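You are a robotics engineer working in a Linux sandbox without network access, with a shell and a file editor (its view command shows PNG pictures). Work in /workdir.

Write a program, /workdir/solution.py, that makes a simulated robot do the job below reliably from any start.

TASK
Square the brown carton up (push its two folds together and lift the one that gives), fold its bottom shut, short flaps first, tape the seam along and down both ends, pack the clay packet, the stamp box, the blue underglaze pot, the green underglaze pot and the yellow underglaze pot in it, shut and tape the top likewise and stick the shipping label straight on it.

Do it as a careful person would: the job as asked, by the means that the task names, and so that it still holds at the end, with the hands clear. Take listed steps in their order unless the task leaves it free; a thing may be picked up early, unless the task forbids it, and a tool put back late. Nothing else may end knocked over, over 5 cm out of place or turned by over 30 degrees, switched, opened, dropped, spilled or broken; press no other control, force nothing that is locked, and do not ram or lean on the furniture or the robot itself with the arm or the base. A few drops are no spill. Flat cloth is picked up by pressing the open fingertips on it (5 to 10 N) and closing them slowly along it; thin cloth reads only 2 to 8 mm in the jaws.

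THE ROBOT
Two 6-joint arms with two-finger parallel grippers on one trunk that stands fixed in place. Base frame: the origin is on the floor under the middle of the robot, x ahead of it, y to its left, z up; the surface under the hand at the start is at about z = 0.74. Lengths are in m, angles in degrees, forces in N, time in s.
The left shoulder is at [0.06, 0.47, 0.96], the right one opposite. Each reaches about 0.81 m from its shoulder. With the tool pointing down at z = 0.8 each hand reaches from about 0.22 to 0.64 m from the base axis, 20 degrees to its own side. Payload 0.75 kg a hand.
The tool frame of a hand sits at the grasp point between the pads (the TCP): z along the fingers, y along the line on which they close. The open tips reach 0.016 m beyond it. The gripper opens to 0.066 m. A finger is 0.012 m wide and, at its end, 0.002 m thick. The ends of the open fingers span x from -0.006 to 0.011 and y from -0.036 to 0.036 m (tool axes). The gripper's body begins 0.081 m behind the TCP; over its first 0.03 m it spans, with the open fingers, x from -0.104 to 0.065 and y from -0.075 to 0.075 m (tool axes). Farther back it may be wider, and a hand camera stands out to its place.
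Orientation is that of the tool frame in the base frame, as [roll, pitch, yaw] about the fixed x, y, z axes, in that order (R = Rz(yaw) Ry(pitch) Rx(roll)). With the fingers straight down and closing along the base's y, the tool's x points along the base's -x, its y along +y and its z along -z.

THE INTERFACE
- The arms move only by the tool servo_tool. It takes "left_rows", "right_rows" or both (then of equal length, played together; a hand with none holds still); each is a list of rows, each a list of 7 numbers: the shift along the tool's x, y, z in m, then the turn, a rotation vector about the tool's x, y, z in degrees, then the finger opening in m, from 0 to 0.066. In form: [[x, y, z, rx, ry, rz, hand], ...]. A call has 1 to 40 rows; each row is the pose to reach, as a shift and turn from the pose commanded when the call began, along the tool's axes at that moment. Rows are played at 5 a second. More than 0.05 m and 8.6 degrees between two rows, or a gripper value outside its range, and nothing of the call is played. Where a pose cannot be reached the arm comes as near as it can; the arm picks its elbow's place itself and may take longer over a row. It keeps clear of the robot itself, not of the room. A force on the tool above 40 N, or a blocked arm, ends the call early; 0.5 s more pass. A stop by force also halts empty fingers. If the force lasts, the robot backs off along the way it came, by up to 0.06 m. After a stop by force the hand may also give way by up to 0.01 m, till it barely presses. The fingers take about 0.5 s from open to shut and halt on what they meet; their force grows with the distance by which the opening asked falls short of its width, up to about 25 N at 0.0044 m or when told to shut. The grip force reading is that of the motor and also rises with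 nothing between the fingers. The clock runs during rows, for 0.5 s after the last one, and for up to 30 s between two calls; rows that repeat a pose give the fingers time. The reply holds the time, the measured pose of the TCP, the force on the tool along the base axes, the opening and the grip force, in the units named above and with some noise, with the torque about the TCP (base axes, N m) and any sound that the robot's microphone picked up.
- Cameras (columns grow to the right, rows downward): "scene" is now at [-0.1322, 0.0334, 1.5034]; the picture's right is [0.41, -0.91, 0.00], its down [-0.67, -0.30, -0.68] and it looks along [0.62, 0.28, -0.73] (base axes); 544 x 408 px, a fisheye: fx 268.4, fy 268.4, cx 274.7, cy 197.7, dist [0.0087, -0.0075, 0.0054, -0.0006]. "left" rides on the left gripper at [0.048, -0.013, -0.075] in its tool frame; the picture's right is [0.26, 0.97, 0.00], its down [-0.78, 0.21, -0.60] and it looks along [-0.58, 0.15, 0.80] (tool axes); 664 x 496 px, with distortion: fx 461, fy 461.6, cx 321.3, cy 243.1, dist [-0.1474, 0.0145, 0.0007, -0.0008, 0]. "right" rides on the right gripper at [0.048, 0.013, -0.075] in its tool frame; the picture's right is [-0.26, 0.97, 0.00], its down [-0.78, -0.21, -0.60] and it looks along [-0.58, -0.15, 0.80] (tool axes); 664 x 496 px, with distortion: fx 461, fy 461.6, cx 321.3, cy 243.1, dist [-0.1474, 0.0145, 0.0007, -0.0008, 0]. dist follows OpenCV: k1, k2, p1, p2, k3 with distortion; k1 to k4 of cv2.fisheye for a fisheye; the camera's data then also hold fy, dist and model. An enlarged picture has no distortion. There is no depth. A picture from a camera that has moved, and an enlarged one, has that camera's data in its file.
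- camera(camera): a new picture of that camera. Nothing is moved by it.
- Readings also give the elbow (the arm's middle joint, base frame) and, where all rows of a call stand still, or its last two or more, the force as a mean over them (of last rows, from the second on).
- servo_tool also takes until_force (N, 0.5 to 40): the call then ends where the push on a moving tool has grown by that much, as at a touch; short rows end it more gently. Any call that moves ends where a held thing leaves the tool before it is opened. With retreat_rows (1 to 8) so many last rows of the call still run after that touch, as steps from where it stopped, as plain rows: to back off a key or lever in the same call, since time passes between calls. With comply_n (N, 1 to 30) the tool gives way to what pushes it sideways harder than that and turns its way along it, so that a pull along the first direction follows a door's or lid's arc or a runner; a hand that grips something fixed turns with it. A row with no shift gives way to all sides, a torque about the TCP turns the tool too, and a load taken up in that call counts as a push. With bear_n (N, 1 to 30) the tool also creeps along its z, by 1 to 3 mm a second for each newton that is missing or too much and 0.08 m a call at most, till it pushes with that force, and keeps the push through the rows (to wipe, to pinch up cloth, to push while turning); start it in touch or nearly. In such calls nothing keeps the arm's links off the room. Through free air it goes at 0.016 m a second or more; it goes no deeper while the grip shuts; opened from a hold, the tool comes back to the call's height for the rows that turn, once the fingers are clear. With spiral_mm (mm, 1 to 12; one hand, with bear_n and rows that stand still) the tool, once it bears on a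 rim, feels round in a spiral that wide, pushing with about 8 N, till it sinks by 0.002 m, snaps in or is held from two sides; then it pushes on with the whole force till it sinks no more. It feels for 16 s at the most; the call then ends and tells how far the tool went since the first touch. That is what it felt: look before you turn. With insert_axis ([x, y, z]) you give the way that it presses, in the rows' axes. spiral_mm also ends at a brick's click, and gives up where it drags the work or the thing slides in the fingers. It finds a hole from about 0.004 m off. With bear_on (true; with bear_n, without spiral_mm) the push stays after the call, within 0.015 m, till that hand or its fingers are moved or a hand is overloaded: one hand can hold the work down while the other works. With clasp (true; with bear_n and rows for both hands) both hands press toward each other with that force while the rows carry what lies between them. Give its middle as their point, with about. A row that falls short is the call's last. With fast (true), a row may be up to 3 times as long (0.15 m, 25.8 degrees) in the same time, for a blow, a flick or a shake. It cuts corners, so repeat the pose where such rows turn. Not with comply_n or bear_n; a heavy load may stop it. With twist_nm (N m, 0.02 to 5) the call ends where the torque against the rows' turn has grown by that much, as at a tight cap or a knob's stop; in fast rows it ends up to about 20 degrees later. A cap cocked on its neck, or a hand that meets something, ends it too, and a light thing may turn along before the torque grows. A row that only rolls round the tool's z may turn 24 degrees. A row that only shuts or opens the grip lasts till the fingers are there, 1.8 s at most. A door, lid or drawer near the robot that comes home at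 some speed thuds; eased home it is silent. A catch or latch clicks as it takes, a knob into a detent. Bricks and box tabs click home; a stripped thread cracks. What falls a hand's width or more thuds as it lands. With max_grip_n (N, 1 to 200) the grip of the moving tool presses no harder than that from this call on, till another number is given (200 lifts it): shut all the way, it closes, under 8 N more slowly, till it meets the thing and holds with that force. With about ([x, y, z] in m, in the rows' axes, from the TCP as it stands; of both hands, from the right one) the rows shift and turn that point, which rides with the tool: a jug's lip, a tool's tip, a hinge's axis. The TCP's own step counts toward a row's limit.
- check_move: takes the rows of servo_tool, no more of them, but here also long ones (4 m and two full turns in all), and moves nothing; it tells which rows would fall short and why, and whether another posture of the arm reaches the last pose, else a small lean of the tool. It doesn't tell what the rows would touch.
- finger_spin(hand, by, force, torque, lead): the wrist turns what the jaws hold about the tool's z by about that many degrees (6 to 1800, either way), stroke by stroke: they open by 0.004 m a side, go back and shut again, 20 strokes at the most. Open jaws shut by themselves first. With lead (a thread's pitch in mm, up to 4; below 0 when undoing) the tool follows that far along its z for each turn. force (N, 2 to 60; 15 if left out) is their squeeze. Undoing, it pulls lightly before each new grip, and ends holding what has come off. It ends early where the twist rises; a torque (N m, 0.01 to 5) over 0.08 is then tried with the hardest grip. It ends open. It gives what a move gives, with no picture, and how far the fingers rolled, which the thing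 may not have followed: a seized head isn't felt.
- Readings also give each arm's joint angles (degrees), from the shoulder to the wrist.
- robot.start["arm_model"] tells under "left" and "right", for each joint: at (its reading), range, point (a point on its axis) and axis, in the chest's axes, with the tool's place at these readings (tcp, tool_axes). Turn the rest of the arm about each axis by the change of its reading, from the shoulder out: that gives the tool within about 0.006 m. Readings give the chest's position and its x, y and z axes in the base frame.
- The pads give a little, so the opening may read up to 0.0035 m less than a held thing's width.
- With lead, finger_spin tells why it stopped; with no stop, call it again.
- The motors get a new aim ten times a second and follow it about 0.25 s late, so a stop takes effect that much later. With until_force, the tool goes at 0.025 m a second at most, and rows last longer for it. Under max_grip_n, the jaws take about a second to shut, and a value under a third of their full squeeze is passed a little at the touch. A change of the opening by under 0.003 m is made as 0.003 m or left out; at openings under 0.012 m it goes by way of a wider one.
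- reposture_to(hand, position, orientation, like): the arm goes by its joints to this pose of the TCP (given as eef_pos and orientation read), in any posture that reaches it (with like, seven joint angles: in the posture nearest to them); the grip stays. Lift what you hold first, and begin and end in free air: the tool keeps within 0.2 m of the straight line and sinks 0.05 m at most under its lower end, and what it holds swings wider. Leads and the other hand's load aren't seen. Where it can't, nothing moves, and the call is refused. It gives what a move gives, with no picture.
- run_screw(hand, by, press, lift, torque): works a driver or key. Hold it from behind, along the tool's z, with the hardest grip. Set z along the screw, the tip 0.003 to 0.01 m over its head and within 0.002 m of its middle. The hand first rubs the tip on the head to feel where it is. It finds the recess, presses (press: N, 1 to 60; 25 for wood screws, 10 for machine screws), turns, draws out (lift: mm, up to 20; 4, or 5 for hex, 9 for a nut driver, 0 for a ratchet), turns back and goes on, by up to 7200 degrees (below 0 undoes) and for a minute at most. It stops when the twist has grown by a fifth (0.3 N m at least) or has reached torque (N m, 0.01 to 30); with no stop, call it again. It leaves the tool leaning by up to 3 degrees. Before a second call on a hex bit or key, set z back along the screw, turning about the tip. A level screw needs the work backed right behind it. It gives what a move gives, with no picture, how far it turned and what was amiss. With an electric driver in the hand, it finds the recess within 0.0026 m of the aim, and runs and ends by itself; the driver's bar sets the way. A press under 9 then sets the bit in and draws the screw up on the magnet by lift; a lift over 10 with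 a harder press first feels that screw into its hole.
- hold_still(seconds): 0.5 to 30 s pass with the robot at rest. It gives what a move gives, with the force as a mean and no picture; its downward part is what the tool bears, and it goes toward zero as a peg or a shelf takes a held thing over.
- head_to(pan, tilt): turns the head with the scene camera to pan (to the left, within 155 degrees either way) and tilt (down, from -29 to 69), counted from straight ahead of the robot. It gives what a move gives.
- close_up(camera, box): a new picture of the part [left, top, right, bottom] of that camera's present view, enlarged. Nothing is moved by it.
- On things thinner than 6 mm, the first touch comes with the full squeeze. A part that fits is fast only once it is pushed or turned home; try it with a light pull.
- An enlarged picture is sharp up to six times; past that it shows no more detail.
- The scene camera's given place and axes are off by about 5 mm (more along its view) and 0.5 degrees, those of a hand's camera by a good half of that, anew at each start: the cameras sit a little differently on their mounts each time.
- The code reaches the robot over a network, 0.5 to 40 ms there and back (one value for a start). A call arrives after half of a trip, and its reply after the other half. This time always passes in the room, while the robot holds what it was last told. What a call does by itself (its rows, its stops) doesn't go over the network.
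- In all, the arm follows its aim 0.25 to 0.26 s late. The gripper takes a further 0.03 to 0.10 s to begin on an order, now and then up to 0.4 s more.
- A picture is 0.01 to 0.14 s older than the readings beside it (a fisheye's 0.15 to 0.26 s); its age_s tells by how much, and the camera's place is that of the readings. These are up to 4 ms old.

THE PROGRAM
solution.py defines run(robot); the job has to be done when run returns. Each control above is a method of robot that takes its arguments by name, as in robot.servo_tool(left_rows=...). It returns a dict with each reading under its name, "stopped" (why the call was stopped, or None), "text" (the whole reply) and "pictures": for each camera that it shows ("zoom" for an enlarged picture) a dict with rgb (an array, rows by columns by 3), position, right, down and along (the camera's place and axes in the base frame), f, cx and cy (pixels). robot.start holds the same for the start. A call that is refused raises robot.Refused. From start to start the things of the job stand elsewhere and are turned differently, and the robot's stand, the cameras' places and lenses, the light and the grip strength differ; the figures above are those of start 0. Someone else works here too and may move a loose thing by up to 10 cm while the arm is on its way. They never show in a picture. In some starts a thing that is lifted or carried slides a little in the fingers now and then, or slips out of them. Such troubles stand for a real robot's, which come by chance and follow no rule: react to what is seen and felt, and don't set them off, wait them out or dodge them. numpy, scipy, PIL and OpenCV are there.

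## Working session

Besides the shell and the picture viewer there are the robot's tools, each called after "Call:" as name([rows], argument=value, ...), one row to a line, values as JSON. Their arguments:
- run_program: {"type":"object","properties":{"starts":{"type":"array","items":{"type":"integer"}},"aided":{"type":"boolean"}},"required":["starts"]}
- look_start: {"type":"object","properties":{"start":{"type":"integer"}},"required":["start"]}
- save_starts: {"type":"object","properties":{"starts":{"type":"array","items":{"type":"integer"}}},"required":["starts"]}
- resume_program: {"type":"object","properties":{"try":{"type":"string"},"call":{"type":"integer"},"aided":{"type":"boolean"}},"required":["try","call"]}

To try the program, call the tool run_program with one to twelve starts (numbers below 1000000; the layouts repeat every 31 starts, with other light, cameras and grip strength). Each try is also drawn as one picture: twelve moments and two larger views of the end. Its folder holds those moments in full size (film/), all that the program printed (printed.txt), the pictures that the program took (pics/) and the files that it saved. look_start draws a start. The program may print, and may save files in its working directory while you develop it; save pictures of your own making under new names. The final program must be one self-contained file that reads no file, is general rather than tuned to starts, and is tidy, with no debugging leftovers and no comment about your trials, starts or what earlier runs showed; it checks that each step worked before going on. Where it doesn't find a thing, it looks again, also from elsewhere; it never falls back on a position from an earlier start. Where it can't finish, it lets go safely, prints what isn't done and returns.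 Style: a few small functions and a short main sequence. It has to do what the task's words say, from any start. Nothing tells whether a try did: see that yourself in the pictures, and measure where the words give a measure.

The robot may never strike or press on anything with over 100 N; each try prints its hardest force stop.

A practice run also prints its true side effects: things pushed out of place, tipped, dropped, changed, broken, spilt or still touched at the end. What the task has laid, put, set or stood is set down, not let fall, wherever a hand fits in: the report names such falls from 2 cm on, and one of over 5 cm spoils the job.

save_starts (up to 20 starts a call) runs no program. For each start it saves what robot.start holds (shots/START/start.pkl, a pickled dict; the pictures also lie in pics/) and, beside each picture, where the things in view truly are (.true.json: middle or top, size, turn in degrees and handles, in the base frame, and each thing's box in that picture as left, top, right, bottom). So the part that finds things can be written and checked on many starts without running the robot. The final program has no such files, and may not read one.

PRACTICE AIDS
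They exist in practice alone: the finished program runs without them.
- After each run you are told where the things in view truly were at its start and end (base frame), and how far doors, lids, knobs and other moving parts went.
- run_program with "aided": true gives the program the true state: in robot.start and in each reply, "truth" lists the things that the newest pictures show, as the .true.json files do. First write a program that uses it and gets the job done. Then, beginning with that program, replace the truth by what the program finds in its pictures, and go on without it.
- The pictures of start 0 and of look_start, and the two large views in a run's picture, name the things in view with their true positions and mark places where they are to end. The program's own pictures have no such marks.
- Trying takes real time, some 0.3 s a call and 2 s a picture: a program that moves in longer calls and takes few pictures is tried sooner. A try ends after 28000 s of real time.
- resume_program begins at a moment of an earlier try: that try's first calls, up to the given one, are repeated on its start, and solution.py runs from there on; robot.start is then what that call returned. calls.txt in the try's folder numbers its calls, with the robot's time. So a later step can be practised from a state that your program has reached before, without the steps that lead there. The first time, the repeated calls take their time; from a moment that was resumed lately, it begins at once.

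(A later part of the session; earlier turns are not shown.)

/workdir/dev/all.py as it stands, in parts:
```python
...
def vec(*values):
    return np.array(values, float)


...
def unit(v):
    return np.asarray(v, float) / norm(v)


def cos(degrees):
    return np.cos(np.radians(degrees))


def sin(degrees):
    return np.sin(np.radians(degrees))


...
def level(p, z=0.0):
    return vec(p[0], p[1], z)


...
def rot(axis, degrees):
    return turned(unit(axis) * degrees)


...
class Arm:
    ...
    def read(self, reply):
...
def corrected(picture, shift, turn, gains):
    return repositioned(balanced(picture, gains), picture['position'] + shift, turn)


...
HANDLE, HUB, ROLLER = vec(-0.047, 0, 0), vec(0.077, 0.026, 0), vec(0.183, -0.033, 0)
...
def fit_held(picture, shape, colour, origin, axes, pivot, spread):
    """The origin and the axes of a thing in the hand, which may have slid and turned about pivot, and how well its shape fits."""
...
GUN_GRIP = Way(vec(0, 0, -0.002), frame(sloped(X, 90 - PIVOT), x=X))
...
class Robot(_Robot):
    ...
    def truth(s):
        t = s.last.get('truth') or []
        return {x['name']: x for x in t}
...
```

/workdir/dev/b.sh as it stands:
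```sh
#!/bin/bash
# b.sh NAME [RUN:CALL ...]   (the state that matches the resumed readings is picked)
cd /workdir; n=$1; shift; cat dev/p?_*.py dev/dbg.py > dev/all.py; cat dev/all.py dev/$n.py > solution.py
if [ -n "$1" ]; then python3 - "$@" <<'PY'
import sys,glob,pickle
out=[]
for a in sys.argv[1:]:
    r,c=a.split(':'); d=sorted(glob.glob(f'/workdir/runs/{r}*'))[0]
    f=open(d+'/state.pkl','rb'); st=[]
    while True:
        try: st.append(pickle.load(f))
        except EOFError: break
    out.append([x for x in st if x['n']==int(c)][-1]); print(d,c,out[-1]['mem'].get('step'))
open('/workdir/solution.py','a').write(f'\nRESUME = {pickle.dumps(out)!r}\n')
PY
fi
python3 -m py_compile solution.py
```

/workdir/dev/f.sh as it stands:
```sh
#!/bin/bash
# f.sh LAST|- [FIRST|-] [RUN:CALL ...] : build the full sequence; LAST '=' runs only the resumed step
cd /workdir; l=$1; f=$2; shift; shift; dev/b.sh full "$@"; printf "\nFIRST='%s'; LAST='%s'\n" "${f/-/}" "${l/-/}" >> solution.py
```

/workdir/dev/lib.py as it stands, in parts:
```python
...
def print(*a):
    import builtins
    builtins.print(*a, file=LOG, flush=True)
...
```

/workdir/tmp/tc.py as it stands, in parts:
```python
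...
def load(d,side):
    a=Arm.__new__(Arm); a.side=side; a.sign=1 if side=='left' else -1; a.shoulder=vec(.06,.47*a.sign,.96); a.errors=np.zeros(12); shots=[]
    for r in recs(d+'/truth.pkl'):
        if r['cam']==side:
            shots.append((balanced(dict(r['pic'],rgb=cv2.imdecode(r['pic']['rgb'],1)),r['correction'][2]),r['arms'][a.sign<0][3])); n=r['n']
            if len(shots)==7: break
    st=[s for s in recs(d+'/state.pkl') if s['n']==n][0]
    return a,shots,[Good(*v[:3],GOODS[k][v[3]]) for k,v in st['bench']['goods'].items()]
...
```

View /workdir/tmp/m.png

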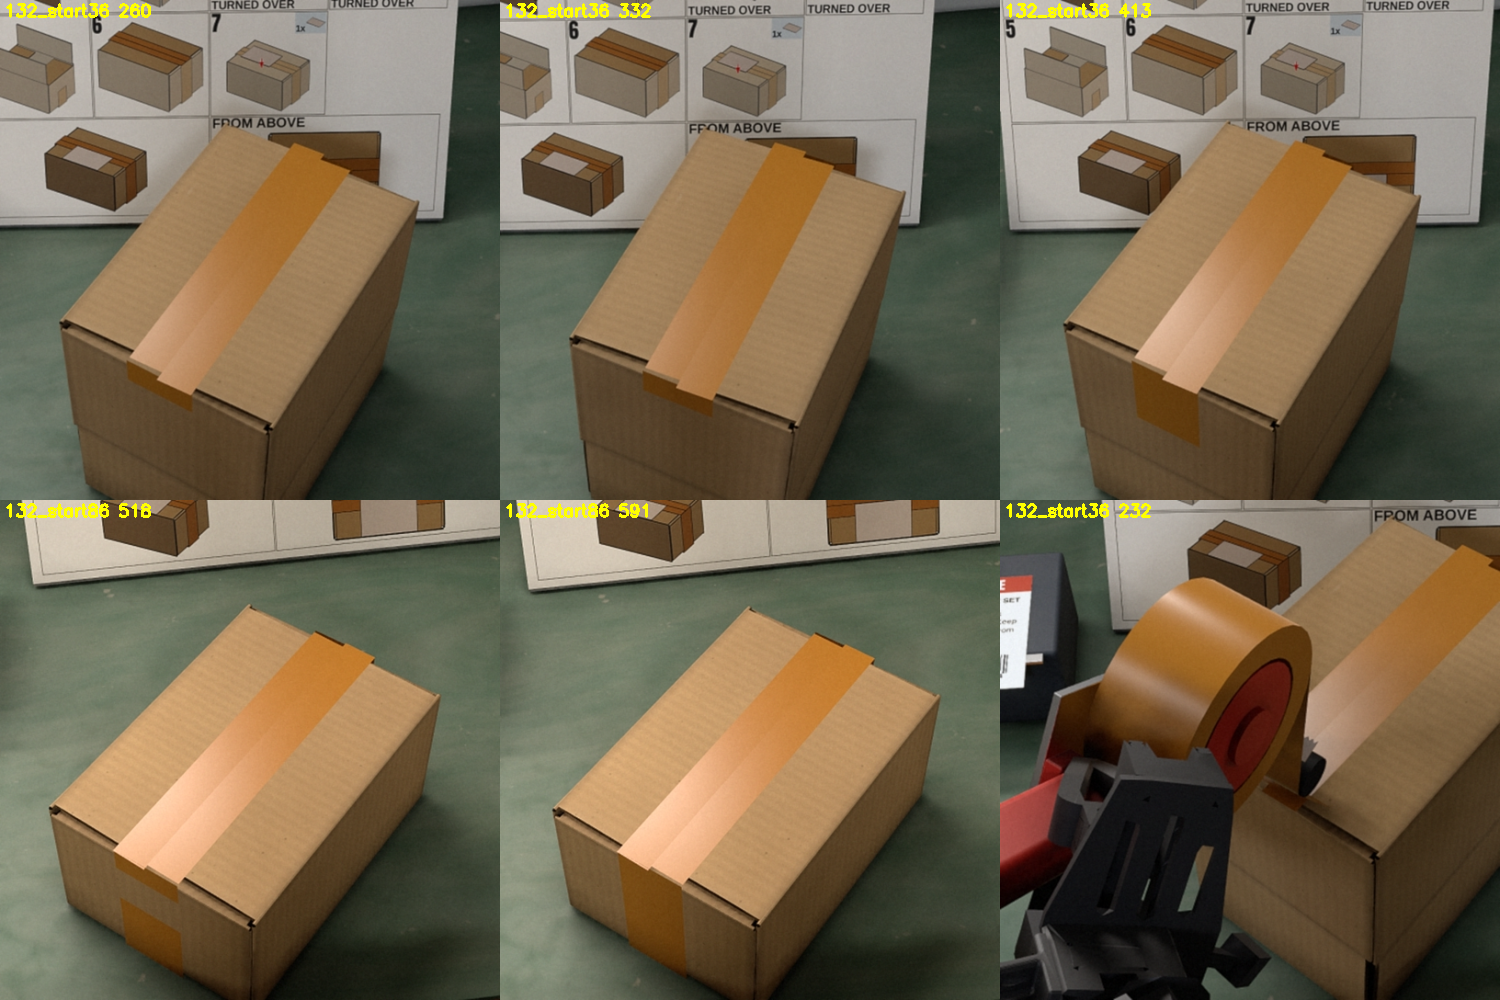

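```bash
cd /workdir && cat > tmp/nw.py <<'E'
import sys,glob,re,numpy as np
for d in sorted(sum([glob.glob(f'runs/{r}_*') for r in sys.argv[1:]],[])):
    L=open(d+'/log.txt').read()
    for m in re.finditer(r'\n109,20 29 (.*?)shows (\S+) (\S+)',L,re.S):
        s=m[0]
        if s.count('\n109,20 29')>1: continue
        def g(k):
            r=re.search(r'\n'+k+r' .*?true (\S+) be (\S+) ln (\S+) f (\S+)',s); return r
        a,b,c,e,f=g('109,12'),g('128,-12'),g('126,-15'),g('126,-35'),g('126,-50')
        if not f: continue
        pre=re.findall(r'box (\S+) (\d+) skew (\S+)',L[:m.start()])[-1]; post=re.search(r'box (\S+) (\d+) skew (\S+)',s)
        rips=s[b.end():f.end()].count('rip')
        ok=min(map(int,m[3].split(',')))>8
        print('ok ' if ok else 'BAD',d[5:].replace('start',''),pre[0][-3:],'az',pre[1],post[2],'sk',pre[2],post[3],'|',a[1],b[1],c[1],f[1],'ln',c[3],e[3],f[3],'rips',rips)
E
python3 tmp/nw.py 128 130 131 132
```

```text
ok  128_14 927 az 138 140 sk -2 -3 | 128,-7,-8 136,-5,-16 126,-5,-18 127,-8,-55 ln 9 8 8 rips 2
ok  128_14 851 az 142 142 sk 1 1 | 131,4,-6 140,5,-11 128,7,-14 128,4,-47 ln 7 7 7 rips 2
ok  128_15 927 az 141 142 sk -2 -3 | 110,-4,10 128,-3,-18 125,-11,-34 125,-22,-71 ln 7 4 3 rips 2
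ok  128_15 851 az 141 141 sk 1 0 | 125,7,3 127,7,-15 127,3,-25 127,0,-64 ln 8 7 7 rips 3
ok  128_17 927 az 139 141 sk -3 -3 | 130,1,-6 136,3,-13 127,2,-14 127,-1,-46 ln 9 9 9 rips 2
ok  128_17 851 az 139 140 sk 1 1 | 126,9,0 129,10,-7 126,12,-5 127,5,-43 ln 9 9 7 rips 2
ok  128_18 927 az 142 142 sk -2 -3 | 127,2,-3 135,3,-14 127,3,-15 127,-1,-48 ln 9 9 9 rips 2
ok  128_18 851 az 140 140 sk 1 1 | 126,9,0 133,10,-8 126,9,-9 125,2,-45 ln 9 9 8 rips 2
ok  128_19 927 az 140 141 sk -2 -2 | 127,4,-5 137,5,-11 122,5,-12 123,1,-44 ln 9 9 8 rips 2
ok  128_19 851 az 138 139 sk 1 0 | 127,6,-7 135,7,-15 124,2,-21 123,-8,-56 ln 6 5 3 rips 2
ok  128_23 927 az 138 139 sk -2 -3 | 115,-2,9 128,-1,-14 127,-9,-22 126,-23,-63 ln 6 2 1 rips 2
ok  128_23 851 az 140 140 sk 1 1 | 127,4,-4 136,9,-10 127,0,-17 125,-11,-51 ln 5 2 1 rips 2
ok  128_24 927 az 142 142 sk -3 -3 | 111,-1,10 129,-3,-17 127,-6,-22 127,-23,-66 ln 7 4 1 rips 2
ok  128_24 851 az 143 143 sk 1 1 | 128,6,-3 135,8,-12 127,8,-14 127,3,-49 ln 7 7 7 rips 2
ok  128_8 927 az 141 142 sk -3 -3 | 128,-2,-6 134,1,-12 126,2,-12 126,1,-46 ln 10 10 11 rips 2
ok  128_8 851 az 138 138 sk 2 1 | 126,5,0 126,4,-14 126,6,-18 124,-2,-55 ln 9 7 5 rips 2
ok  130_0 927 az 139 143 sk -3 -4 | 111,-1,9 127,-5,-15 121,-11,-21 121,-19,-60 ln 7 5 5 rips 2
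ok  130_0 851 az 140 139 sk 2 1 | 126,8,-1 128,8,-15 128,8,-21 127,6,-58 ln 9 8 8 rips 2
ok  130_2 927 az 137 138 sk -3 -3 | 109,0,10 126,1,-18 125,-1,-20 125,-7,-62 ln 9 8 7 rips 2
ok  130_2 851 az 140 140 sk 1 1 | 127,4,-5 137,9,-11 124,6,-12 124,-4,-46 ln 7 6 4 rips 2
ok  130_25 927 az 141 143 sk -3 -4 | 111,2,10 128,-2,-18 124,-5,-24 122,-12,-59 ln 8 7 5 rips 2
ok  130_25 851 az 139 139 sk 1 1 | 125,7,-3 135,14,-10 126,13,-11 126,10,-46 ln 11 10 11 rips 2
ok  130_26 927 az 138 139 sk -2 -2 | 128,2,-7 135,5,-14 127,8,-13 127,5,-47 ln 11 11 11 rips 2
ok  130_26 851 az 140 140 sk 1 0 | 126,8,1 134,9,-7 127,10,-8 127,9,-41 ln 9 10 10 rips 2
ok  130_27 927 az 139 140 sk -3 -3 | 128,-2,-7 136,-1,-15 125,2,-17 125,-1,-48 ln 9 9 9 rips 2
ok  130_27 851 az 143 143 sk 1 1 | 127,2,-5 131,3,-14 126,3,-15 126,1,-48 ln 8 8 8 rips 2
ok  130_28 927 az 139 139 sk -1 -2 | 128,3,-7 130,4,-19 125,-9,-31 124,-14,-69 ln 4 1 2 rips 2
ok  130_28 851 az 139 139 sk 1 0 | 126,7,-10 133,11,-19 126,6,-27 124,-10,-67 ln 7 2 2 rips 2
ok  130_29 927 az 141 142 sk -2 -3 | 127,5,-5 129,1,-10 123,0,-12 123,2,-47 ln 10 11 10 rips 2
ok  130_30 927 az 139 139 sk -3 -3 | 109,1,9 126,-4,-21 123,-3,-24 124,-11,-66 ln 9 8 6 rips 2
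ok  130_30 851 az 137 137 sk 2 1 | 125,6,-7 129,7,-16 125,4,-22 123,-12,-61 ln 7 4 2 rips 3
ok  131_29 927 az 138 139 sk -2 -3 | 126,0,-5 132,1,-13 124,1,-17 124,0,-46 ln 9 9 9 rips 2
ok  131_29 851 az 141 141 sk 1 0 | 126,8,-1 135,12,-8 126,13,-9 125,8,-41 ln 11 11 10 rips 2
ok  131_34 927 az 141 144 sk -3 -3 | 111,1,8 130,-2,-17 126,-5,-20 126,-12,-56 ln 7 6 5 rips 2
ok  131_34 851 az 138 138 sk 2 1 | 128,7,-3 139,11,-9 127,9,-13 127,6,-42 ln 6 6 6 rips 2
ok  131_35 927 az 140 142 sk -2 -3 | 111,0,10 128,0,-16 124,-7,-26 125,-16,-62 ln 5 2 2 rips 2
ok  131_35 851 az 141 141 sk 1 1 | 127,4,-6 133,8,-12 127,4,-20 124,-7,-55 ln 7 4 3 rips 2
ok  131_36 927 az 135 137 sk -3 -3 | 127,-5,-7 133,-5,-18 125,-1,-20 125,-5,-50 ln 9 9 9 rips 2
ok  131_36 851 az 141 141 sk 1 1 | 122,9,5 130,9,-13 127,7,-11 126,-5,-56 ln 11 9 7 rips 2
ok  131_37 927 az 140 141 sk -2 -2 | 126,5,-4 130,6,-12 126,8,-14 126,8,-48 ln 12 12 12 rips 2
ok  131_37 851 az 137 137 sk 1 0 | 126,8,-2 129,13,-8 126,13,-15 127,9,-46 ln 10 10 10 rips 2
ok  131_38 927 az 139 141 sk -3 -3 | 127,-3,-5 135,0,-9 126,1,-12 126,-1,-44 ln 11 11 11 rips 2
ok  131_38 851 az 140 141 sk 1 1 | 123,7,5 129,10,-9 127,9,-11 126,7,-46 ln 11 12 11 rips 2
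ok  131_40 927 az 145 145 sk -2 -3 | 126,0,-8 132,2,-16 125,1,-19 125,0,-56 ln 7 7 7 rips 2
ok  131_40 851 az 137 137 sk 1 1 | 126,5,-7 128,10,-17 126,8,-22 124,-2,-65 ln 8 7 5 rips 3
ok  131_41 927 az 141 143 sk -2 -1 | 127,2,-3 137,5,-12 125,5,-12 126,4,-43 ln 10 11 11 rips 1
ok  131_41 851 az 139 139 sk 1 1 | 125,8,-2 136,10,-8 124,10,-8 125,8,-41 ln 7 8 8 rips 2
ok  131_43 927 az 139 139 sk -2 -3 | 138,6,-3 148,5,-11 128,7,-11 128,5,-41 ln 10 10 10 rips 1
ok  131_43 851 az 140 138 sk 1 1 | 130,4,0 137,7,-6 130,9,-6 131,7,-42 ln 11 11 11 rips 2
ok  131_51 927 az 142 143 sk -2 -1 | 111,-3,10 127,-6,-19 127,-6,-23 127,-14,-67 ln 9 7 6 rips 2
ok  131_52 927 az 143 143 sk -2 -2 | 128,5,-4 131,3,-15 127,3,-14 126,0,-49 ln 9 9 8 rips 2
ok  131_52 851 az 142 141 sk 1 1 | 114,11,10 129,12,-9 128,7,-12 127,-10,-56 ln 8 2 3 rips 2
ok  131_53 927 az 141 142 sk -1 -2 | 129,1,-8 131,1,-18 129,2,-25 129,1,-61 ln 8 8 8 rips 2
ok  131_53 851 az 138 138 sk 1 1 | 113,10,10 129,10,-12 127,2,-26 125,-7,-63 ln 6 2 3 rips 3
ok  132_27 927 az 140 140 sk -2 -2 | 127,-1,-5 132,2,-16 126,0,-16 126,0,-47 ln 10 11 11 rips 2
ok  132_27 851 az 139 139 sk 1 1 | 126,8,2 133,9,-7 128,10,-8 128,7,-44 ln 10 9 10 rips 2
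BAD 132_36 927 az 135 142 sk -3 -4 | 109,-1,10 127,-5,-17 117,-5,-18 116,-7,-51 ln 8 9 9 rips 1
BAD 132_36 927 az 142 148 sk -4 -3 | 110,-1,10 127,-6,-11 118,-11,-18 118,-12,-51 ln 8 8 8 rips 1
ok  132_36 927 az 141 144 sk -1 -3 | 129,1,-6 137,3,-13 126,3,-14 126,4,-45 ln 10 11 11 rips 2
ok  132_36 851 az 141 141 sk 1 1 | 128,-1,-6 130,2,-16 126,1,-17 127,-3,-57 ln 9 9 8 rips 2
ok  132_53 927 az 141 141 sk -1 -3 | 113,4,9 129,2,-16 128,3,-22 129,1,-62 ln 8 8 8 rips 2
ok  132_74 927 az 140 141 sk -3 -3 | 127,0,-3 135,1,-10 127,0,-14 127,0,-45 ln 11 11 11 rips 2
ok  132_74 851 az 140 139 sk 1 1 | 125,7,1 129,9,-11 127,11,-11 127,8,-46 ln 10 10 10 rips 2
ok  132_75 927 az 140 141 sk -2 -2 | 128,-3,-8 133,0,-13 123,-3,-18 122,-11,-50 ln 8 8 6 rips 2
ok  132_75 851 az 138 138 sk 1 1 | 124,8,0 132,10,-3 124,11,-7 125,5,-46 ln 9 9 8 rips 2
ok  132_78 927 az 141 140 sk -2 -3 | 109,-1,9 128,-2,-22 127,-6,-32 127,-12,-69 ln 8 8 6 rips 2
ok  132_78 851 az 137 137 sk 1 1 | 128,4,-2 129,7,-13 126,0,-21 124,-15,-61 ln 7 2 2 rips 3
ok  132_85 927 az 136 137 sk -2 -2 | 124,-1,0 128,0,-17 124,-4,-22 124,-12,-57 ln 8 7 5 rips 2
ok  132_85 851 az 141 141 sk 1 0 | 127,8,0 130,6,-11 128,7,-13 126,-8,-54 ln 8 7 4 rips 2
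ok  132_86 927 az 142 142 sk -1 -2 | 121,5,3 128,6,-7 124,4,-9 124,3,-46 ln 9 9 9 rips 2
BAD 132_86 851 az 137 137 sk 1 0 | 122,6,2 133,14,0 119,13,2 118,13,4 ln 8 9 9 rips 0
ok  132_86 851 az 137 137 sk 0 0 | 124,3,-2 137,5,-7 122,4,-9 122,0,-42 ln 6 5 5 rips 2
```

```bash
cd /workdir && cat tmp/gf.py; grep -n -B1 -A26 "^def fit_held" dev/p1_sight.py; cat tmp/st.py; python3 tmp/st.py 132_start53 455 480 l | cut -c1-160
```

```text
import sys,glob,pickle,re,numpy as np,cv2
sys.path.insert(0,'dev'); import all as S
S.log=lambda *a:None
for d,n in (('131_start53',450),('131_start37',None)):
    if n is None: n=int(re.search(r'(\d+) seen \S+ held',open(f'runs/{d}/log.txt').read())[1])
    f=open(f'runs/{d}/truth.pkl','rb')
    while 1:
        r=pickle.load(f)
        if r['n']==n: break
    pic=S.corrected(dict(r['pic'],rgb=cv2.imdecode(r['pic']['rgb'],1)),*r['correction']); p,R=r['arms'][1][:2]
    held=S.GUN_GRIP._replace(R=S.rot(S.Y,-7)@S.GUN_GRIP.R); axes=R@held.R.T; origin=p-axes@held.p
    sp=S.vec(0.002, 0.002, 0.003, 2, 6, 1)
    for k in (1,.7,.5,1.4):
        seen,turn,score=S.fit_held(pic,S.HELD_GUN,'red',origin,axes,held.p,sp*k); print(d,k,round(score,3),S.mm(seen+turn@S.ROLLER-origin-axes@S.ROLLER),S.mm(turn.T@(p-seen)))
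382-
383:def fit_held(picture, shape, colour, origin, axes, pivot, spread):
384-    """The origin and the axes of a thing in the hand, which may have slid and turned about pivot, and how well its shape fits."""
385-    image = features(picture, colour, False)
386-
387-    def moved(numbers, points):
388-        return (points - pivot) @ (axes @ turned(numbers[:, 3:])).transpose(0, 2, 1) + origin + (pivot + numbers[:, None, :3]) @ axes.T
389-
390-    def score(numbers, gap):
391-        points = moved(numbers, shape.points)
392-        edges = contrast(picture, image, points, moved(numbers, shape.points + shape.tangents) - points, gap * 0.7)
393-        return 0.75 * edges.mean(axis=1) + 0.25 * sampled(picture, image, moved(numbers, shape.body))[..., 3].mean(axis=1) / 15
394-
395-    best = refined(score, np.zeros(6), spread)[None]
396-    return moved(best, ZERO[None])[0, 0], axes @ turned(best[0, 3:]), score(best, 0.0018)[0]
397-
398-
399-def find_held_gun(picture, origin, axes, grip):
400-    """Its origin and its axes, if it hangs about as expected."""
401-    spread = vec(0.002, 0.002, 0.003, 2, 6, 1)
402-    seen, turn, score = max((fit_held(picture, HELD_GUN, 'red', origin, axes, grip, spread * k) for k in (1, 1.4, 1.9)), key=lambda fit: fit[2])
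403-    log('   gun score', round(score, 2), mm(seen + turn @ ROLLER - origin - axes @ ROLLER))
404-    return (seen, turn) if score > 0.57 and norm(seen - origin + (turn - axes) @ ROLLER) < 0.05 else None
405-
406-
407-def patch_shift(picture, image, inner, outer):
408-    """The level shift at which the image is full at the inner points and empty at the outer ones, or None."""
409-    steps = np.arange(-0.05, 0.0505, 0.001)
import pickle,numpy as np,sys,glob
# st.py RUN_start a b [l|r] : errors after each call
d=sorted(glob.glob(f'/workdir/runs/{sys.argv[1]}')+glob.glob(f'/workdir/runs/{sys.argv[1]}_*'))[0]; a,b=int(sys.argv[2]),int(sys.argv[3]); f=open(d+'/state.pkl','rb'); J=lambda v,k=1:','.join(str(int(round(x*k))) for x in v); last=None
while 1:
    try: s=pickle.load(f)
    except EOFError: break
    if a<=s['n']<=b:
        t=[f"{k[0].upper()} p{J(s[k]['p'],1000)} e{J(s[k]['p']-s[k]['goal'][0],1000)} w{s[k]['width']*1000:.0f} f{J(s[k]['force'])} q{J(s[k]['q'])} dq{J(s[k]['q']+s[k]['errors'][:6]-s[k]['goal_q'],10)}" for k in('left','right') if len(sys.argv)<5 or k[0]==sys.argv[4]]
        if t!=last: print(s['n'],*t)
        last=t
455 L p325,-48,876 e12,6,8 w47 f-1,6,24 q68,33,84,-28,36,52 dq-11,-11,7,-13,-4,5
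456 L p325,-48,876 e12,5,8 w47 f-1,6,23 q68,33,84,-28,36,52 dq-11,-11,7,-13,-5,6
458 L p325,-48,876 e12,5,8 w47 f-1,6,23 q68,33,84,-28,36,52 dq-11,-11,8,-13,-5,6
459 L p325,-48,876 e12,5,8 w47 f0,6,22 q68,33,84,-28,36,52 dq-11,-11,8,-13,-6,6
460 L p325,-48,876 e12,5,8 w47 f-2,7,23 q68,33,84,-28,36,52 dq-11,-11,8,-13,-6,6
461 L p325,-48,876 e12,5,8 w47 f0,5,23 q68,33,84,-28,36,52 dq-11,-11,8,-13,-6,6
462 L p325,-48,878 e12,5,9 w48 f-2,2,5 q68,33,84,-28,36,52 dq-11,-12,8,-15,-6,7
463 L p325,-48,878 e12,5,10 w48 f0,1,5 q68,33,84,-29,36,52 dq-11,-12,8,-16,-6,7
464 L p325,-48,879 e12,5,10 w48 f-1,1,5 q68,33,84,-29,36,52 dq-11,-13,7,-16,-6,7
465 L p325,-48,879 e12,5,11 w48 f0,2,5 q68,33,84,-29,36,52 dq-11,-13,7,-16,-7,8
466 L p325,-48,880 e12,5,12 w48 f-1,2,5 q68,33,84,-29,36,52 dq-11,-14,7,-16,-7,8
468 L p326,-49,881 e13,4,12 w48 f-1,2,5 q68,33,84,-29,36,52 dq-11,-14,7,-17,-7,8
469 L p326,-49,881 e13,4,13 w48 f0,1,4 q68,33,84,-29,36,52 dq-11,-14,7,-17,-7,8
470 L p326,-49,881 e13,4,13 w48 f-1,1,4 q68,33,84,-29,36,52 dq-11,-15,7,-17,-7,8
471 L p326,-49,882 e13,4,13 w48 f0,2,4 q68,33,84,-29,36,52 dq-11,-15,7,-17,-7,8
472 L p326,-49,882 e13,4,14 w48 f0,3,4 q68,33,84,-29,36,52 dq-11,-15,7,-17,-7,8
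473 L p326,-49,882 e13,4,14 w48 f-2,1,4 q68,33,84,-29,36,52 dq-11,-15,6,-17,-7,8
474 L p326,-49,882 e13,4,14 w48 f1,1,5 q68,33,84,-29,36,52 dq-11,-15,6,-17,-7,8
475 L p326,-49,882 e13,4,14 w48 f0,2,4 q68,33,84,-29,36,52 dq-11,-16,6,-17,-7,8
476 L p326,-49,883 e13,4,14 w48 f-2,1,5 q68,33,84,-29,36,52 dq-11,-16,6,-17,-7,8
478 L p326,-49,883 e13,4,15 w48 f-2,3,5 q68,33,84,-29,36,52 dq-11,-16,6,-17,-7,8
479 L p326,-49,883 e13,4,15 w48 f-1,2,4 q68,33,84,-29,36,52 dq-11,-16,6,-17,-7,8
```

```bash
cd /workdir && cat > tmp/gf2.py <<'E'
import sys,glob,pickle,re,numpy as np,cv2
sys.path.insert(0,'dev'); import all as S
from numpy.linalg import norm
S.log=lambda *a:None
out=[]
for d in sorted(sum([glob.glob(f'runs/{r}_*') for r in (125,128,130,131,132)],[])):
    ns=[int(x) for x in re.findall(r'(\d+) seen \S+ held',open(f'{d}/log.txt').read())]
    f=open(f'{d}/truth.pkl','rb')
    while 1:
        try: r=pickle.load(f)
        except EOFError: break
        if r['n'] in ns:
            ns.remove(r['n']); out.append((d,r))
pickle.dump(out,open('tmp/guns.pkl','wb')); print(len(out), out[0][1].keys()); t=out[0][1]['truth']; print(type(t)); print([x for x in (t if isinstance(t,list) else t.values()) if 'gun' in str(x)][:1])
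E
python3 tmp/gf2.py; grep -n -A16 "^def refined" dev/p1_sight.py
```

```text
89 dict_keys(['n', 'cam', 'tag', 'truth', 'pic', 'correction', 'arms'])
<class 'list'>
[{'name': 'red tape gun', 'centre': [0.544, -0.229, 1.095], 'size': [0.307, 0.125, 0.058], 'yaw': 114.0, 'tilt': 98, 'foot_top_z': [0.927, 1.263], 'handles': [[0.547, -0.252, 1.187]]}]
360:def refined(score, guess, spread):
361-    """The numbers, about spread from the guess, at which score(many numbers, gap) is highest, as the gap across the edges narrows."""
362-    random, middle, scatter = np.random.default_rng(0), np.zeros(len(guess)), np.eye(len(guess)) * 4
363-    for gap in np.geomspace(0.009, 0.0018, 22):
364-        tries = random.multivariate_normal(middle, scatter, 240)
365-        best = tries[np.argsort(0.005 * np.log1p(tries ** 2).sum(axis=1) - score(guess + tries * spread, gap))[:24]]
366-        scatter = 0.5 * scatter + 0.5 * (best - middle).T @ (best - middle) / len(best)
367-        middle = best.mean(axis=0)
368-    return guess + middle * spread
369-
370-
371-def fit_carton(picture, faces_of, guess, spread):
372-    """The numbers at which faces_of(numbers) is most like the picture, and how well its edges show there."""
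373-    image = features(picture, 'taped card')
374-
375-    def score(numbers, gap):
376-        faces = faces_of(numbers)
```

```bash
cd /workdir && cat > tmp/gf3.py <<'E'
import sys,glob,pickle,re,numpy as np,cv2
sys.path.insert(0,'dev'); import all as S
from numpy.linalg import norm
from multiprocessing import Pool
S.log=lambda *a:None
D=pickle.load(open('tmp/guns.pkl','rb'))
V={'now':[S.vec(.002,.002,.003,2,6,1)*k for k in (1,1.4,1.9)],
   'a':[S.vec(.005,.004,.004,2,5,1)*k for k in (1,1.5)],
   'b':[S.vec(.005,.004,.002,2,6,1)*k for k in (1,1.5)],
   'c':[S.vec(.004,.002,.002,2,6,1.5)*k for k in (1,1.5)]}
def one(x):
    d,r=x
    pic=S.corrected(dict(r['pic'],rgb=cv2.imdecode(r['pic']['rgb'],1)),*r['correction']); p,R=r['arms'][1][:2]
    held=S.GUN_GRIP._replace(R=S.rot(S.Y,-7)@S.GUN_GRIP.R); axes=R@held.R.T; origin=p-axes@held.p
    g=[t for t in r['truth'] if 'gun' in t['name']][0]
    h=np.array(g['handles'][0]); dd=S.unit(np.array(g['centre'])-h); G0=R@S.GUN_GRIP.R.T; gz=S.unit(np.cross(dd,G0[:,1])); gx=S.cos(11)*dd-S.sin(11)*np.cross(gz,dd); gy=np.cross(gz,gx)
    true=h+gx*.235+gy*S.ROLLER[1]; s=-S.unit(S.level(G0[:,2])); A=np.array([np.cross(S.Z,s),s,S.Z])
    o={'prior':A@(origin+axes@S.ROLLER-true),'ray':A@S.unit(true-pic['position']),'d':d}
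    for k,sps in V.items():
        seen,turn,score=max((S.fit_held(pic,S.HELD_GUN,'red',origin,axes,held.p,sp) for sp in sps),key=lambda f:f[2])
        o[k]=A@(seen+turn@S.ROLLER-true); o[k+'s']=score
    return o
O=Pool(2).map(one,D); pickle.dump(O,open('tmp/gunfit.pkl','wb'))
print('ray',np.mean([o['ray'] for o in O],0).round(2))
for k in ['prior',*V]:
    E=np.array([o[k] for o in O])*1000; print(k,E.mean(0).round(1),E.std(0).round(1),'z range',np.sort(E[:,2])[[0,1,2,-3,-2,-1]].round(), k!='prior' and np.percentile([o[k+'s'] for o in O],[0,5,50]).round(2))
E
cat dev/all.py 2>/dev/null | head -3; dev/f.sh - - >/dev/null; time python3 tmp/gf3.py
```

```text
from collections import namedtuple
from contextlib import suppress
from functools import partial
ray [-0.68  0.29 -0.67]
prior [-4.   6.3  5.3] [ 3.2 14.9  6.6] z range [-13.  -9.  -8.  17.  18.  19.] False
now [ 0.5 -7.4  1.4] [2.5 3.3 3.2] z range [-5. -4. -3. 10. 12. 13.] [0.64 0.65 0.68]
a [-0.2 -7.2  0.7] [2.4 3.3 3. ] z range [-5. -4. -4.  9. 11. 12.] [0.64 0.65 0.68]
b [-1.2 -7.3  0.3] [8.1 3.7 4. ] z range [-23.  -6.  -5.   9.  11.  12.] [0.44 0.65 0.67]
c [ 0.6 -7.4  1.6] [2.6 3.3 3.2] z range [-5. -4. -4. 10. 12. 12.] [0.64 0.65 0.68]
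real	1m35.755s
user	2m56.976s
sys	0m0.406s
```

```bash
cd /workdir && cat > tmp/hop.py <<'E'
import sys,glob,re,numpy as np
o=[]
for d in sorted(sum([glob.glob(f'runs/{r}_*') for r in sys.argv[1:]],[])):
    L=open(d+'/log.txt').read()
    for m in re.finditer(r'\n-150,-42 (.*?)strip (\w+)',L,re.S):
        s=m[0]
        def g(k):
            r=re.search(r'\n'+k+r' .*?true (\S+)',s); return [int(x) for x in r[1].split(',')] if r else [0,0,0]
        o.append((g('-126,-42')[2],g('-125,-32')[2],g('-125,8')[2],g('-120,36')[2],g('-94,28')[2],g('-94,28')[0],s.count('sunk'),m[2],d[5:]))
A=np.array([x[:6] for x in o]); print(len(A)); print(np.percentile(A,[0,5,25,50,75,95,100],axis=0).round())
for x in o:
    if x[6]!=1 or x[7]!='True': print(x)
E
python3 tmp/hop.py 125 128 130 131 132; cat dev/p3_flaps.py | sed -n '95,200p'
```

```text
89
[[ -71.  -69.  -30.    3.    4. -120.]
 [ -63.  -58.  -18.   15.   12. -109.]
 [ -52.  -49.  -11.   21.   16. -101.]
 [ -49.  -44.   -7.   26.   21.  -96.]
 [ -45.  -39.   -3.   30.   24.  -93.]
 [ -43.  -36.    8.   34.   27.  -90.]
 [ -38.  -26.   24.   36.   30.  -89.]]
(-65, -58, -22, 17, 14, -104, 1, 'False', '125_start16')
(-68, -61, -24, 12, 11, -107, 1, 'False', '125_start16')
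(-69, -62, -25, 14, 12, -106, 1, 'False', '125_start16')
(-58, -57, -15, 15, 13, -93, 1, 'False', '131_start51')
(-71, -69, -30, 3, 4, -120, 3, 'False', '131_start53')
(-59, -52, -15, 17, 18, -111, 2, 'False', '132_start53')
(-65, -60, -17, 11, 12, -109, 1, 'False', '132_start53')
                        (75, 0.052, 60, 0.044, 2), (92, 0.046, 64, 0.02, 3), (120, 0.04, 76, 0.014, 3), (145, 0.038, 86, 0.014, 4), (170, 0.038, 94, 0.014, 6))]), 0.06)
    bot.call('hold_still', seconds=8)
    bot.angles(); bot.zoom(box.top, .25)
    bot.move(together([on_short_flaps(bot, box, angle, radius, slope, 0.014, 0, 0.012) for angle, radius, slope in
                       ((140, 0.038, 86), (105, 0.035, 76), (40, 0.06, 72), (10, 0.125, 72))]))


def fold_long_flaps(bot, box):
    """Get under both long flaps from outside. The left hand backs the carton at the far flap's hinge while the near flap is shut."""
    left, right = bot.arms
    far, near = (partial(outside_long_flap, arm, box) for arm in bot.arms)
    under_far, under_near = np.minimum(box.flaps[::2], 0) - 25
    back = partial(far, -10, 0.02 if box.flaps[0] < 15 else -0.008)
    outside = {left: far(min(under_far, -60), 0.104), right: near(min(under_near, -60), 0.104)}
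    bot.swing({arm: way._replace(p=level(way.p, box.top[2] + 0.125)) for arm, way in outside.items()})
    bot.fly(outside, 0.1)
    bot.move({left: [far(under_far, 0.06), far(-15, 0.056, 1), back(1)], right: [near(under_near, 0.06), near(-15, 0.057, 1)]}, 0.06)
    forces = vec(7, 6)
    for angle in (12, 38):
        forces = bear(bot, lambda backing, force: {left: back(backing), right: near(angle, 0.057, force)}, forces)
    bot.move({left: [back(forces[0] * 0.6), back(0), far(-15, 0.056)], right: [near(62, 0.053, 5), near(92, 0.046, 11)]}, 0.05)
    forces = vec(6, 0)
    for angle in (10, 35, 60):
        forces = bear(bot, lambda force, _: {left: far(angle, 0.057, force)}, forces)
    bot.move({left: far(92, 0.052, 9)}, 0.05)
    bot.snap(); bot.st(box)
    bot.call('hold_still', seconds=6)
    bot.move({left: [far(75, 0.05), far(35, 0.055), far(0, 0.12)]})


def hold_long_flaps(bot, box):
    """The left hand comes down astride the seam and holds both flaps shut."""
    left = bot.left
    R = frame(sloped(-box.t, 56), x=box.t)
    ways = [hook(left, box.top + box.s * WIDTH / 2 + box.t * 0.08, -box.s, angle, radius, R, 0.048, force, gap)
            for angle, radius, force, gap in ((20, 0.11, 0, 0.01), (40, 0.056, 0, 0.01), (65, 0.052, 1, 0.004), (90, 0.051, 5, 0.004), (90, 0.051, 11, 0.004))]
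    bot.fly({left: ways[0]})
    bot.fly({left: ways[1]}, 0.08)
    bot.move({left: ways[2:]}, 0.05)


def spread_bottom(bot, bench):
    bring_to(bot, bench, bench.station(BOTTOM_UP), 0)
    spread_long_flaps(bot, bench.box)
    bring_to(bot, bench, bench.station(BOTTOM_UP), -15)


def flare(bot, bench):
    """Take the open carton to where the left hand reaches into it, and bend its flaps out of the way."""
    goal = bench.packing_place()
    nearer = goal.t * (0.352 - goal.top[0]) * 1.1
    bring_to(bot, bench, goal, bench.box.flaps[::2])
    if max(bench.box.flaps[::2]) > -8:
        spread_long_flaps(bot, bench.box._replace(top=bench.box.top + nearer))
    for _ in range(3):
        box = bench.see_box(-13, 0)
        lay_far_flap_out(bot, box._replace(top=box.top + nearer))
        box = bench.see_box(LAID_OUT, 0)
        if -73 < box.flaps[0] < -48:  # an upright flap looks like one that is bent out farther still
            break
    else:
        raise Failure('the far flap does not stay open')
    pinch_short_flaps(bot, bot.arms, box, 0)
    carry(bot, box, goal, 0)
    bend_short_flaps(bot, goal, 0, 85)
    bot.call('hold_still', seconds=5)
    bend_short_flaps(bot, goal, 85, 50)
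    bench.box = goal._replace(flaps=vec(LAID_OUT[0], -50, LAID_OUT[1], -50))
    let_go_of_short_flaps(bot, [bot.left], goal, 50)


def bring_back(bot, bench):
    """Raise the short flaps again and take the full carton to the station."""
    box, goal = bench.see_box(LAID_OUT, -50), bench.station(TOP_UP)
    pinch_short_flaps(bot, bot.arms, box, 50)
    bend_short_flaps(bot, box, 50, 0)
    carry(bot, box, goal, 0, 2)
    let_go_of_short_flaps(bot, bot.arms, goal, 0)
    bench.box = goal
    bring_to(bot, bench, goal, LAID_OUT, -12)


def shut_short_flaps(bot, bench):
    for _ in range(3):
        fold_short_flaps(bot, bench.box)
        if min(bench.see_box(bench.box.flaps[::2], 92).flaps[1::2]) > 78:
            return
    raise Failure('the short flaps do not stay down')


def shut_long_flaps(bot, bench):
    """Fold the long flaps, which the left hand goes on holding."""
    right = bot.right
    for _ in range(4):
        if min(bench.box.flaps[::2]) > 70:
            hold_long_flaps(bot, bench.box)
        else:
            fold_long_flaps(bot, bench.box)
            box = bench.see_box((55, 90), 90, free=())
            if box.flaps[0] > 25 and box.flaps[2] > 72 and (right.tip() - box.top) @ box.s > -0.055 and right.tip()[2] < box.top[2] + 0.025:
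                hold_long_flaps(bot, box)
            bot.fly({right: [Way(push=ZERO), Way(right.goal.p + Z * 0.02), Way(right.goal.p - box.s * 0.12 + Z * 0.1)]})
        if bot.left.goal.push[2] < -5 and min(bench.see_box(90, 90, free=[right]).flaps[::2]) > 76:
            return
        bench.see_box(np.minimum(bench.box.flaps[::2], 50), 92)
    raise Failure('the long flaps do not shut')
```

```bash
cd /workdir && cat > tmp/gf4.py <<'E'
import pickle,numpy as np
O=pickle.load(open('tmp/gunfit.pkl','rb'))
P=np.array([o['prior'] for o in O])*1000; E=np.array([o['now'] for o in O])*1000; C=E-P
A=np.c_[C,np.ones(len(C))]; w=np.linalg.lstsq(A,E,rcond=None)[0]; print(w.round(2)); R=E-A@w; print(R.std(0).round(1), np.sort(R[:,2])[[0,1,2,-3,-2,-1]].round())
for i in np.argsort(-E[:,2])[:12]: print(O[i]['d'],P[i].round(),E[i].round(),R[i].round())
E
python3 tmp/gf4.py; python3 - <<'E'
import pickle,numpy as np
D=pickle.load(open('/workdir/tmp/guns.pkl','rb'))
for d,r in D:
    if 'start53' in d or 'start16' in d or 'start51' in d: print(d,r['n'],[np.round(np.array(x,float),4).tolist() for x in r['correction'][:1]], np.round(r['pic']['position'],3))
E
grep -n -A40 "^def calibration" dev/p1_sight.py
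```

```text
[[ 0.3   0.22  0.39]
 [ 0.    0.07 -0.02]
 [ 0.01 -0.    0.12]
 [-0.78 -7.38 -0.08]]
[2.3 3.  3. ] [-6. -5. -5.  9. 11. 12.]
runs/125_start16 [ 5. -1. 18.] [  8. -11.  13.] [ 8. -4. 12.]
runs/125_start16 [ 3.  9. 15.] [  5. -14.  12.] [ 6. -6. 11.]
runs/125_start16 [ 4. 18. 15.] [ 6. -7. 10.] [7. 2. 9.]
runs/132_start53 [-6.  0. 13.] [ 7. -8.  9.] [ 4. -3.  4.]
runs/128_start23 [-7. -1. 12.] [ 3. -7.  7.] [ 1. -1.  4.]
runs/125_start16 [ 5. -1. 16.] [  7. -11.   7.] [ 7. -3.  7.]
runs/132_start53 [ -5. -11.  15.] [ 4. -5.  6.] [2. 0. 4.]
runs/131_start53 [-7.  0. 15.] [ 3. -3.  6.] [1. 2. 3.]
runs/132_start85 [-9. -5. 12.] [ 2. -6.  6.] [-0. -1.  2.]
runs/132_start86 [-2. 28.  4.] [ 4. -8.  5.] [3. 0. 2.]
runs/128_start17 [-3. 28.  3.] [  1. -10.   5.] [ 1. -1.  2.]
runs/132_start86 [-2. 27.  4.] [ 4. -9.  5.] [3. 0. 2.]
runs/125_start16 204 [[0.0109, 0.0017, -0.0055]] [-0.131 -0.011  1.497]
runs/125_start16 471 [[0.004, -0.0007, -0.0065]] [-0.134  0.005  1.492]
runs/125_start16 543 [[0.004, -0.0007, -0.0065]] [-0.134  0.005  1.492]
runs/125_start16 615 [[0.004, -0.0007, -0.0065]] [-0.134  0.005  1.492]
runs/131_start51 240 [[0.01, 0.0072, -0.0058]] [-0.131 -0.011  1.497]
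runs/131_start51 484 [[0.01, 0.0072, -0.0058]] [-0.131 -0.011  1.497]
runs/131_start51 554 [[0.01, 0.0072, -0.0058]] [-0.131 -0.01   1.497]
runs/131_start53 206 [[-0.0006, 0.006, 0.0024]] [-0.131 -0.01   1.497]
runs/131_start53 450 [[-0.0006, 0.006, 0.0024]] [-0.131 -0.01   1.497]
runs/131_start53 501 [[-0.0006, 0.006, 0.0024]] [-0.131 -0.01   1.497]
runs/132_start53 206 [[-0.0003, 0.0056, 0.0023]] [-0.131 -0.011  1.497]
runs/132_start53 477 [[-0.0003, 0.0056, 0.0023]] [-0.13  -0.011  1.497]
runs/132_start53 547 [[-0.0003, 0.0056, 0.0023]] [-0.131 -0.01   1.497]
148:def calibration(picture):
149-    """The shift, the turn and the colour gains that make the plate in the picture look as it is."""
150-    points, tangents, _, _ = joined(*(line(PLATE[i], PLATE[(i + 1) % 4], n) for i, n in enumerate((25, 40, 25, 60))))
151-    image = cv2.cvtColor(smooth(picture), cv2.COLOR_RGB2Lab)
152-    out, offsets, arms = np.cross(tangents, Z), np.linspace(-0.025, 0.025, 101), points - picture['position']
153-    profiles = np.mean([sampled(picture, image, (points + tangents * along)[:, None] + out[:, None] * offsets[:, None])
154-                        for along in np.linspace(-0.012, 0.012, 9)], axis=0)
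155-    profiles = cv2.GaussianBlur(profiles, (9, 1), 2)
156-    steps = np.linalg.norm(profiles[:, 4:] - profiles[:, :-4], axis=-1)
157-    peaks = (steps[:, 1:-1] > 1.3) & (steps[:, 1:-1] >= steps[:, 2:]) & (steps[:, 1:-1] >= steps[:, :-2])
158-    misses = offsets[3:-3][peaks.argmax(axis=1)]
159-    normals = np.cross(tangents, arms)
160-    normals /= np.sum(normals * out, axis=1, keepdims=True)
161-    rows = np.hstack([normals * 0.005, np.cross(arms, normals) * np.radians(0.5)])
162-    good = (profiles[..., 0].min(axis=1) > 0) & peaks.any(axis=1)
163-    error = least_squares(lambda e: np.r_[(rows @ e + misses)[good] / 0.001, e * 0.7], np.zeros(6), loss='cauchy').x
164-    grey = np.median(sampled(picture, smooth(picture), outline(oblong(0.14, 0.5, 0.833, X * 0.1), 12).body[None])[0], axis=0)
165-    return error[:3] * 0.005, turned(error[3:] * 0.5), np.float32(grey.mean() / grey)
166-
167-
168-def balanced(picture, gains):
169-    glare = np.clip((picture['rgb'].astype(np.float32) - 215) / 40, 0, 1)
170-    return dict(picture, rgb=np.minimum(picture['rgb'] * (gains + (np.maximum(gains, 1) - gains) * glare), 255))
171-
172-
173-def corrected(picture, shift, turn, gains):
174-    return repositioned(balanced(picture, gains), picture['position'] + shift, turn)
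175-
176-
177-# ---------------------------------------------------------------- finding the things
178-
179-LENGTH, WIDTH, HEIGHT, FLAP, BOARD = 0.22, 0.15, 0.104, 0.075, 0.0035
180-BOTTOM_UP, TOP_UP = TABLE + 0.187, TABLE + 0.111
181-
182-# The lying carton: the middle of its lowest wall, the way from its left fold to its right one, and how far it is open.
183-Tube = namedtuple('Tube', 'p yaw angle')
184-# The upright carton: the middle of its upper rim, and the ways of its long walls (to the left) and of its short walls (ahead).
185-# The flaps' angles count inward from upright: the far one, the right one, the near one and the left one.
186-Box = namedtuple('Box', 'top t s flaps', defaults=(np.zeros(4),))
187-
188-
```

```bash
cd /workdir && cat > tmp/hop2.py <<'E'
import sys,glob,re,numpy as np
o=[]
for d in sorted(sum([glob.glob(f'runs/{r}_*') for r in sys.argv[1:]],[])):
    L=open(d+'/log.txt').read(); row=[]
    for m in re.finditer(r'\n-150,-42 (.*?)strip (\w+)',L,re.S):
        s=m[0]
        def g(k):
            r=re.search(r'\n'+k+r' .*?true (\S+)',s); return [int(x) for x in r[1].split(',')] if r else [0,0,0]
        sunk=float(re.search(r'sunk (\S+)',s)[1])*1000 if 'sunk' in s else 0
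        ms=[int(x.split(',')[2]) for x in re.findall(r'miss (\S+)',s)]
        row.append((g('-126,-42')[2],g('-94,28')[2],sunk,ms[3] if len(ms)>3 else 0))
    if len(row)>1: o.append((*row[0],*row[1])); 
A=np.array(o); print(len(A)); print(np.corrcoef(A.T).round(2)); print(A.mean(0).round(1),A.std(0).round(1)); print(A[np.argsort(A[:,4])][:8])
E
python3 tmp/hop2.py 125 128 130 131 132
```

```text
39
[[ 1.    0.7   0.5   0.03  0.63  0.37 -0.23 -0.36]
 [ 0.7   1.    0.12  0.06  0.41  0.46 -0.39 -0.46]
 [ 0.5   0.12  1.    0.66  0.38  0.08  0.36  0.24]
 [ 0.03  0.06  0.66  1.    0.07  0.07  0.3   0.41]
 [ 0.63  0.41  0.38  0.07  1.    0.81 -0.21  0.04]
 [ 0.37  0.46  0.08  0.07  0.81  1.   -0.19  0.09]
 [-0.23 -0.39  0.36  0.3  -0.21 -0.19  1.    0.71]
 [-0.36 -0.46  0.24  0.41  0.04  0.09  0.71  1.  ]]
[-47.3  22.5  -0.5   0.9 -50.7  18.6  -3.   -2.1] [4.3 3.8 1.7 1.1 5.9 4.9 4.3 2.5]
[[-53.   19.   -0.8   1.  -71.    4.   11.2   0. ]
 [-61.   19.   -5.9   1.  -65.   14.   -9.1  -2. ]
 [-46.   27.   -0.1   1.  -59.   13.   -7.2  -5. ]
 [-55.   18.   -1.4   1.  -59.   18.   10.1   0. ]
 [-46.   25.   -0.    1.  -58.   13.   -9.1  -8. ]
 [-49.   21.   -1.3   0.  -57.   13.   -7.7  -5. ]
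 [-50.   18.   -2.    0.  -55.   12.   -5.   -3. ]
 [-51.   15.   -0.6   1.  -55.   12.    0.8   1. ]]
```

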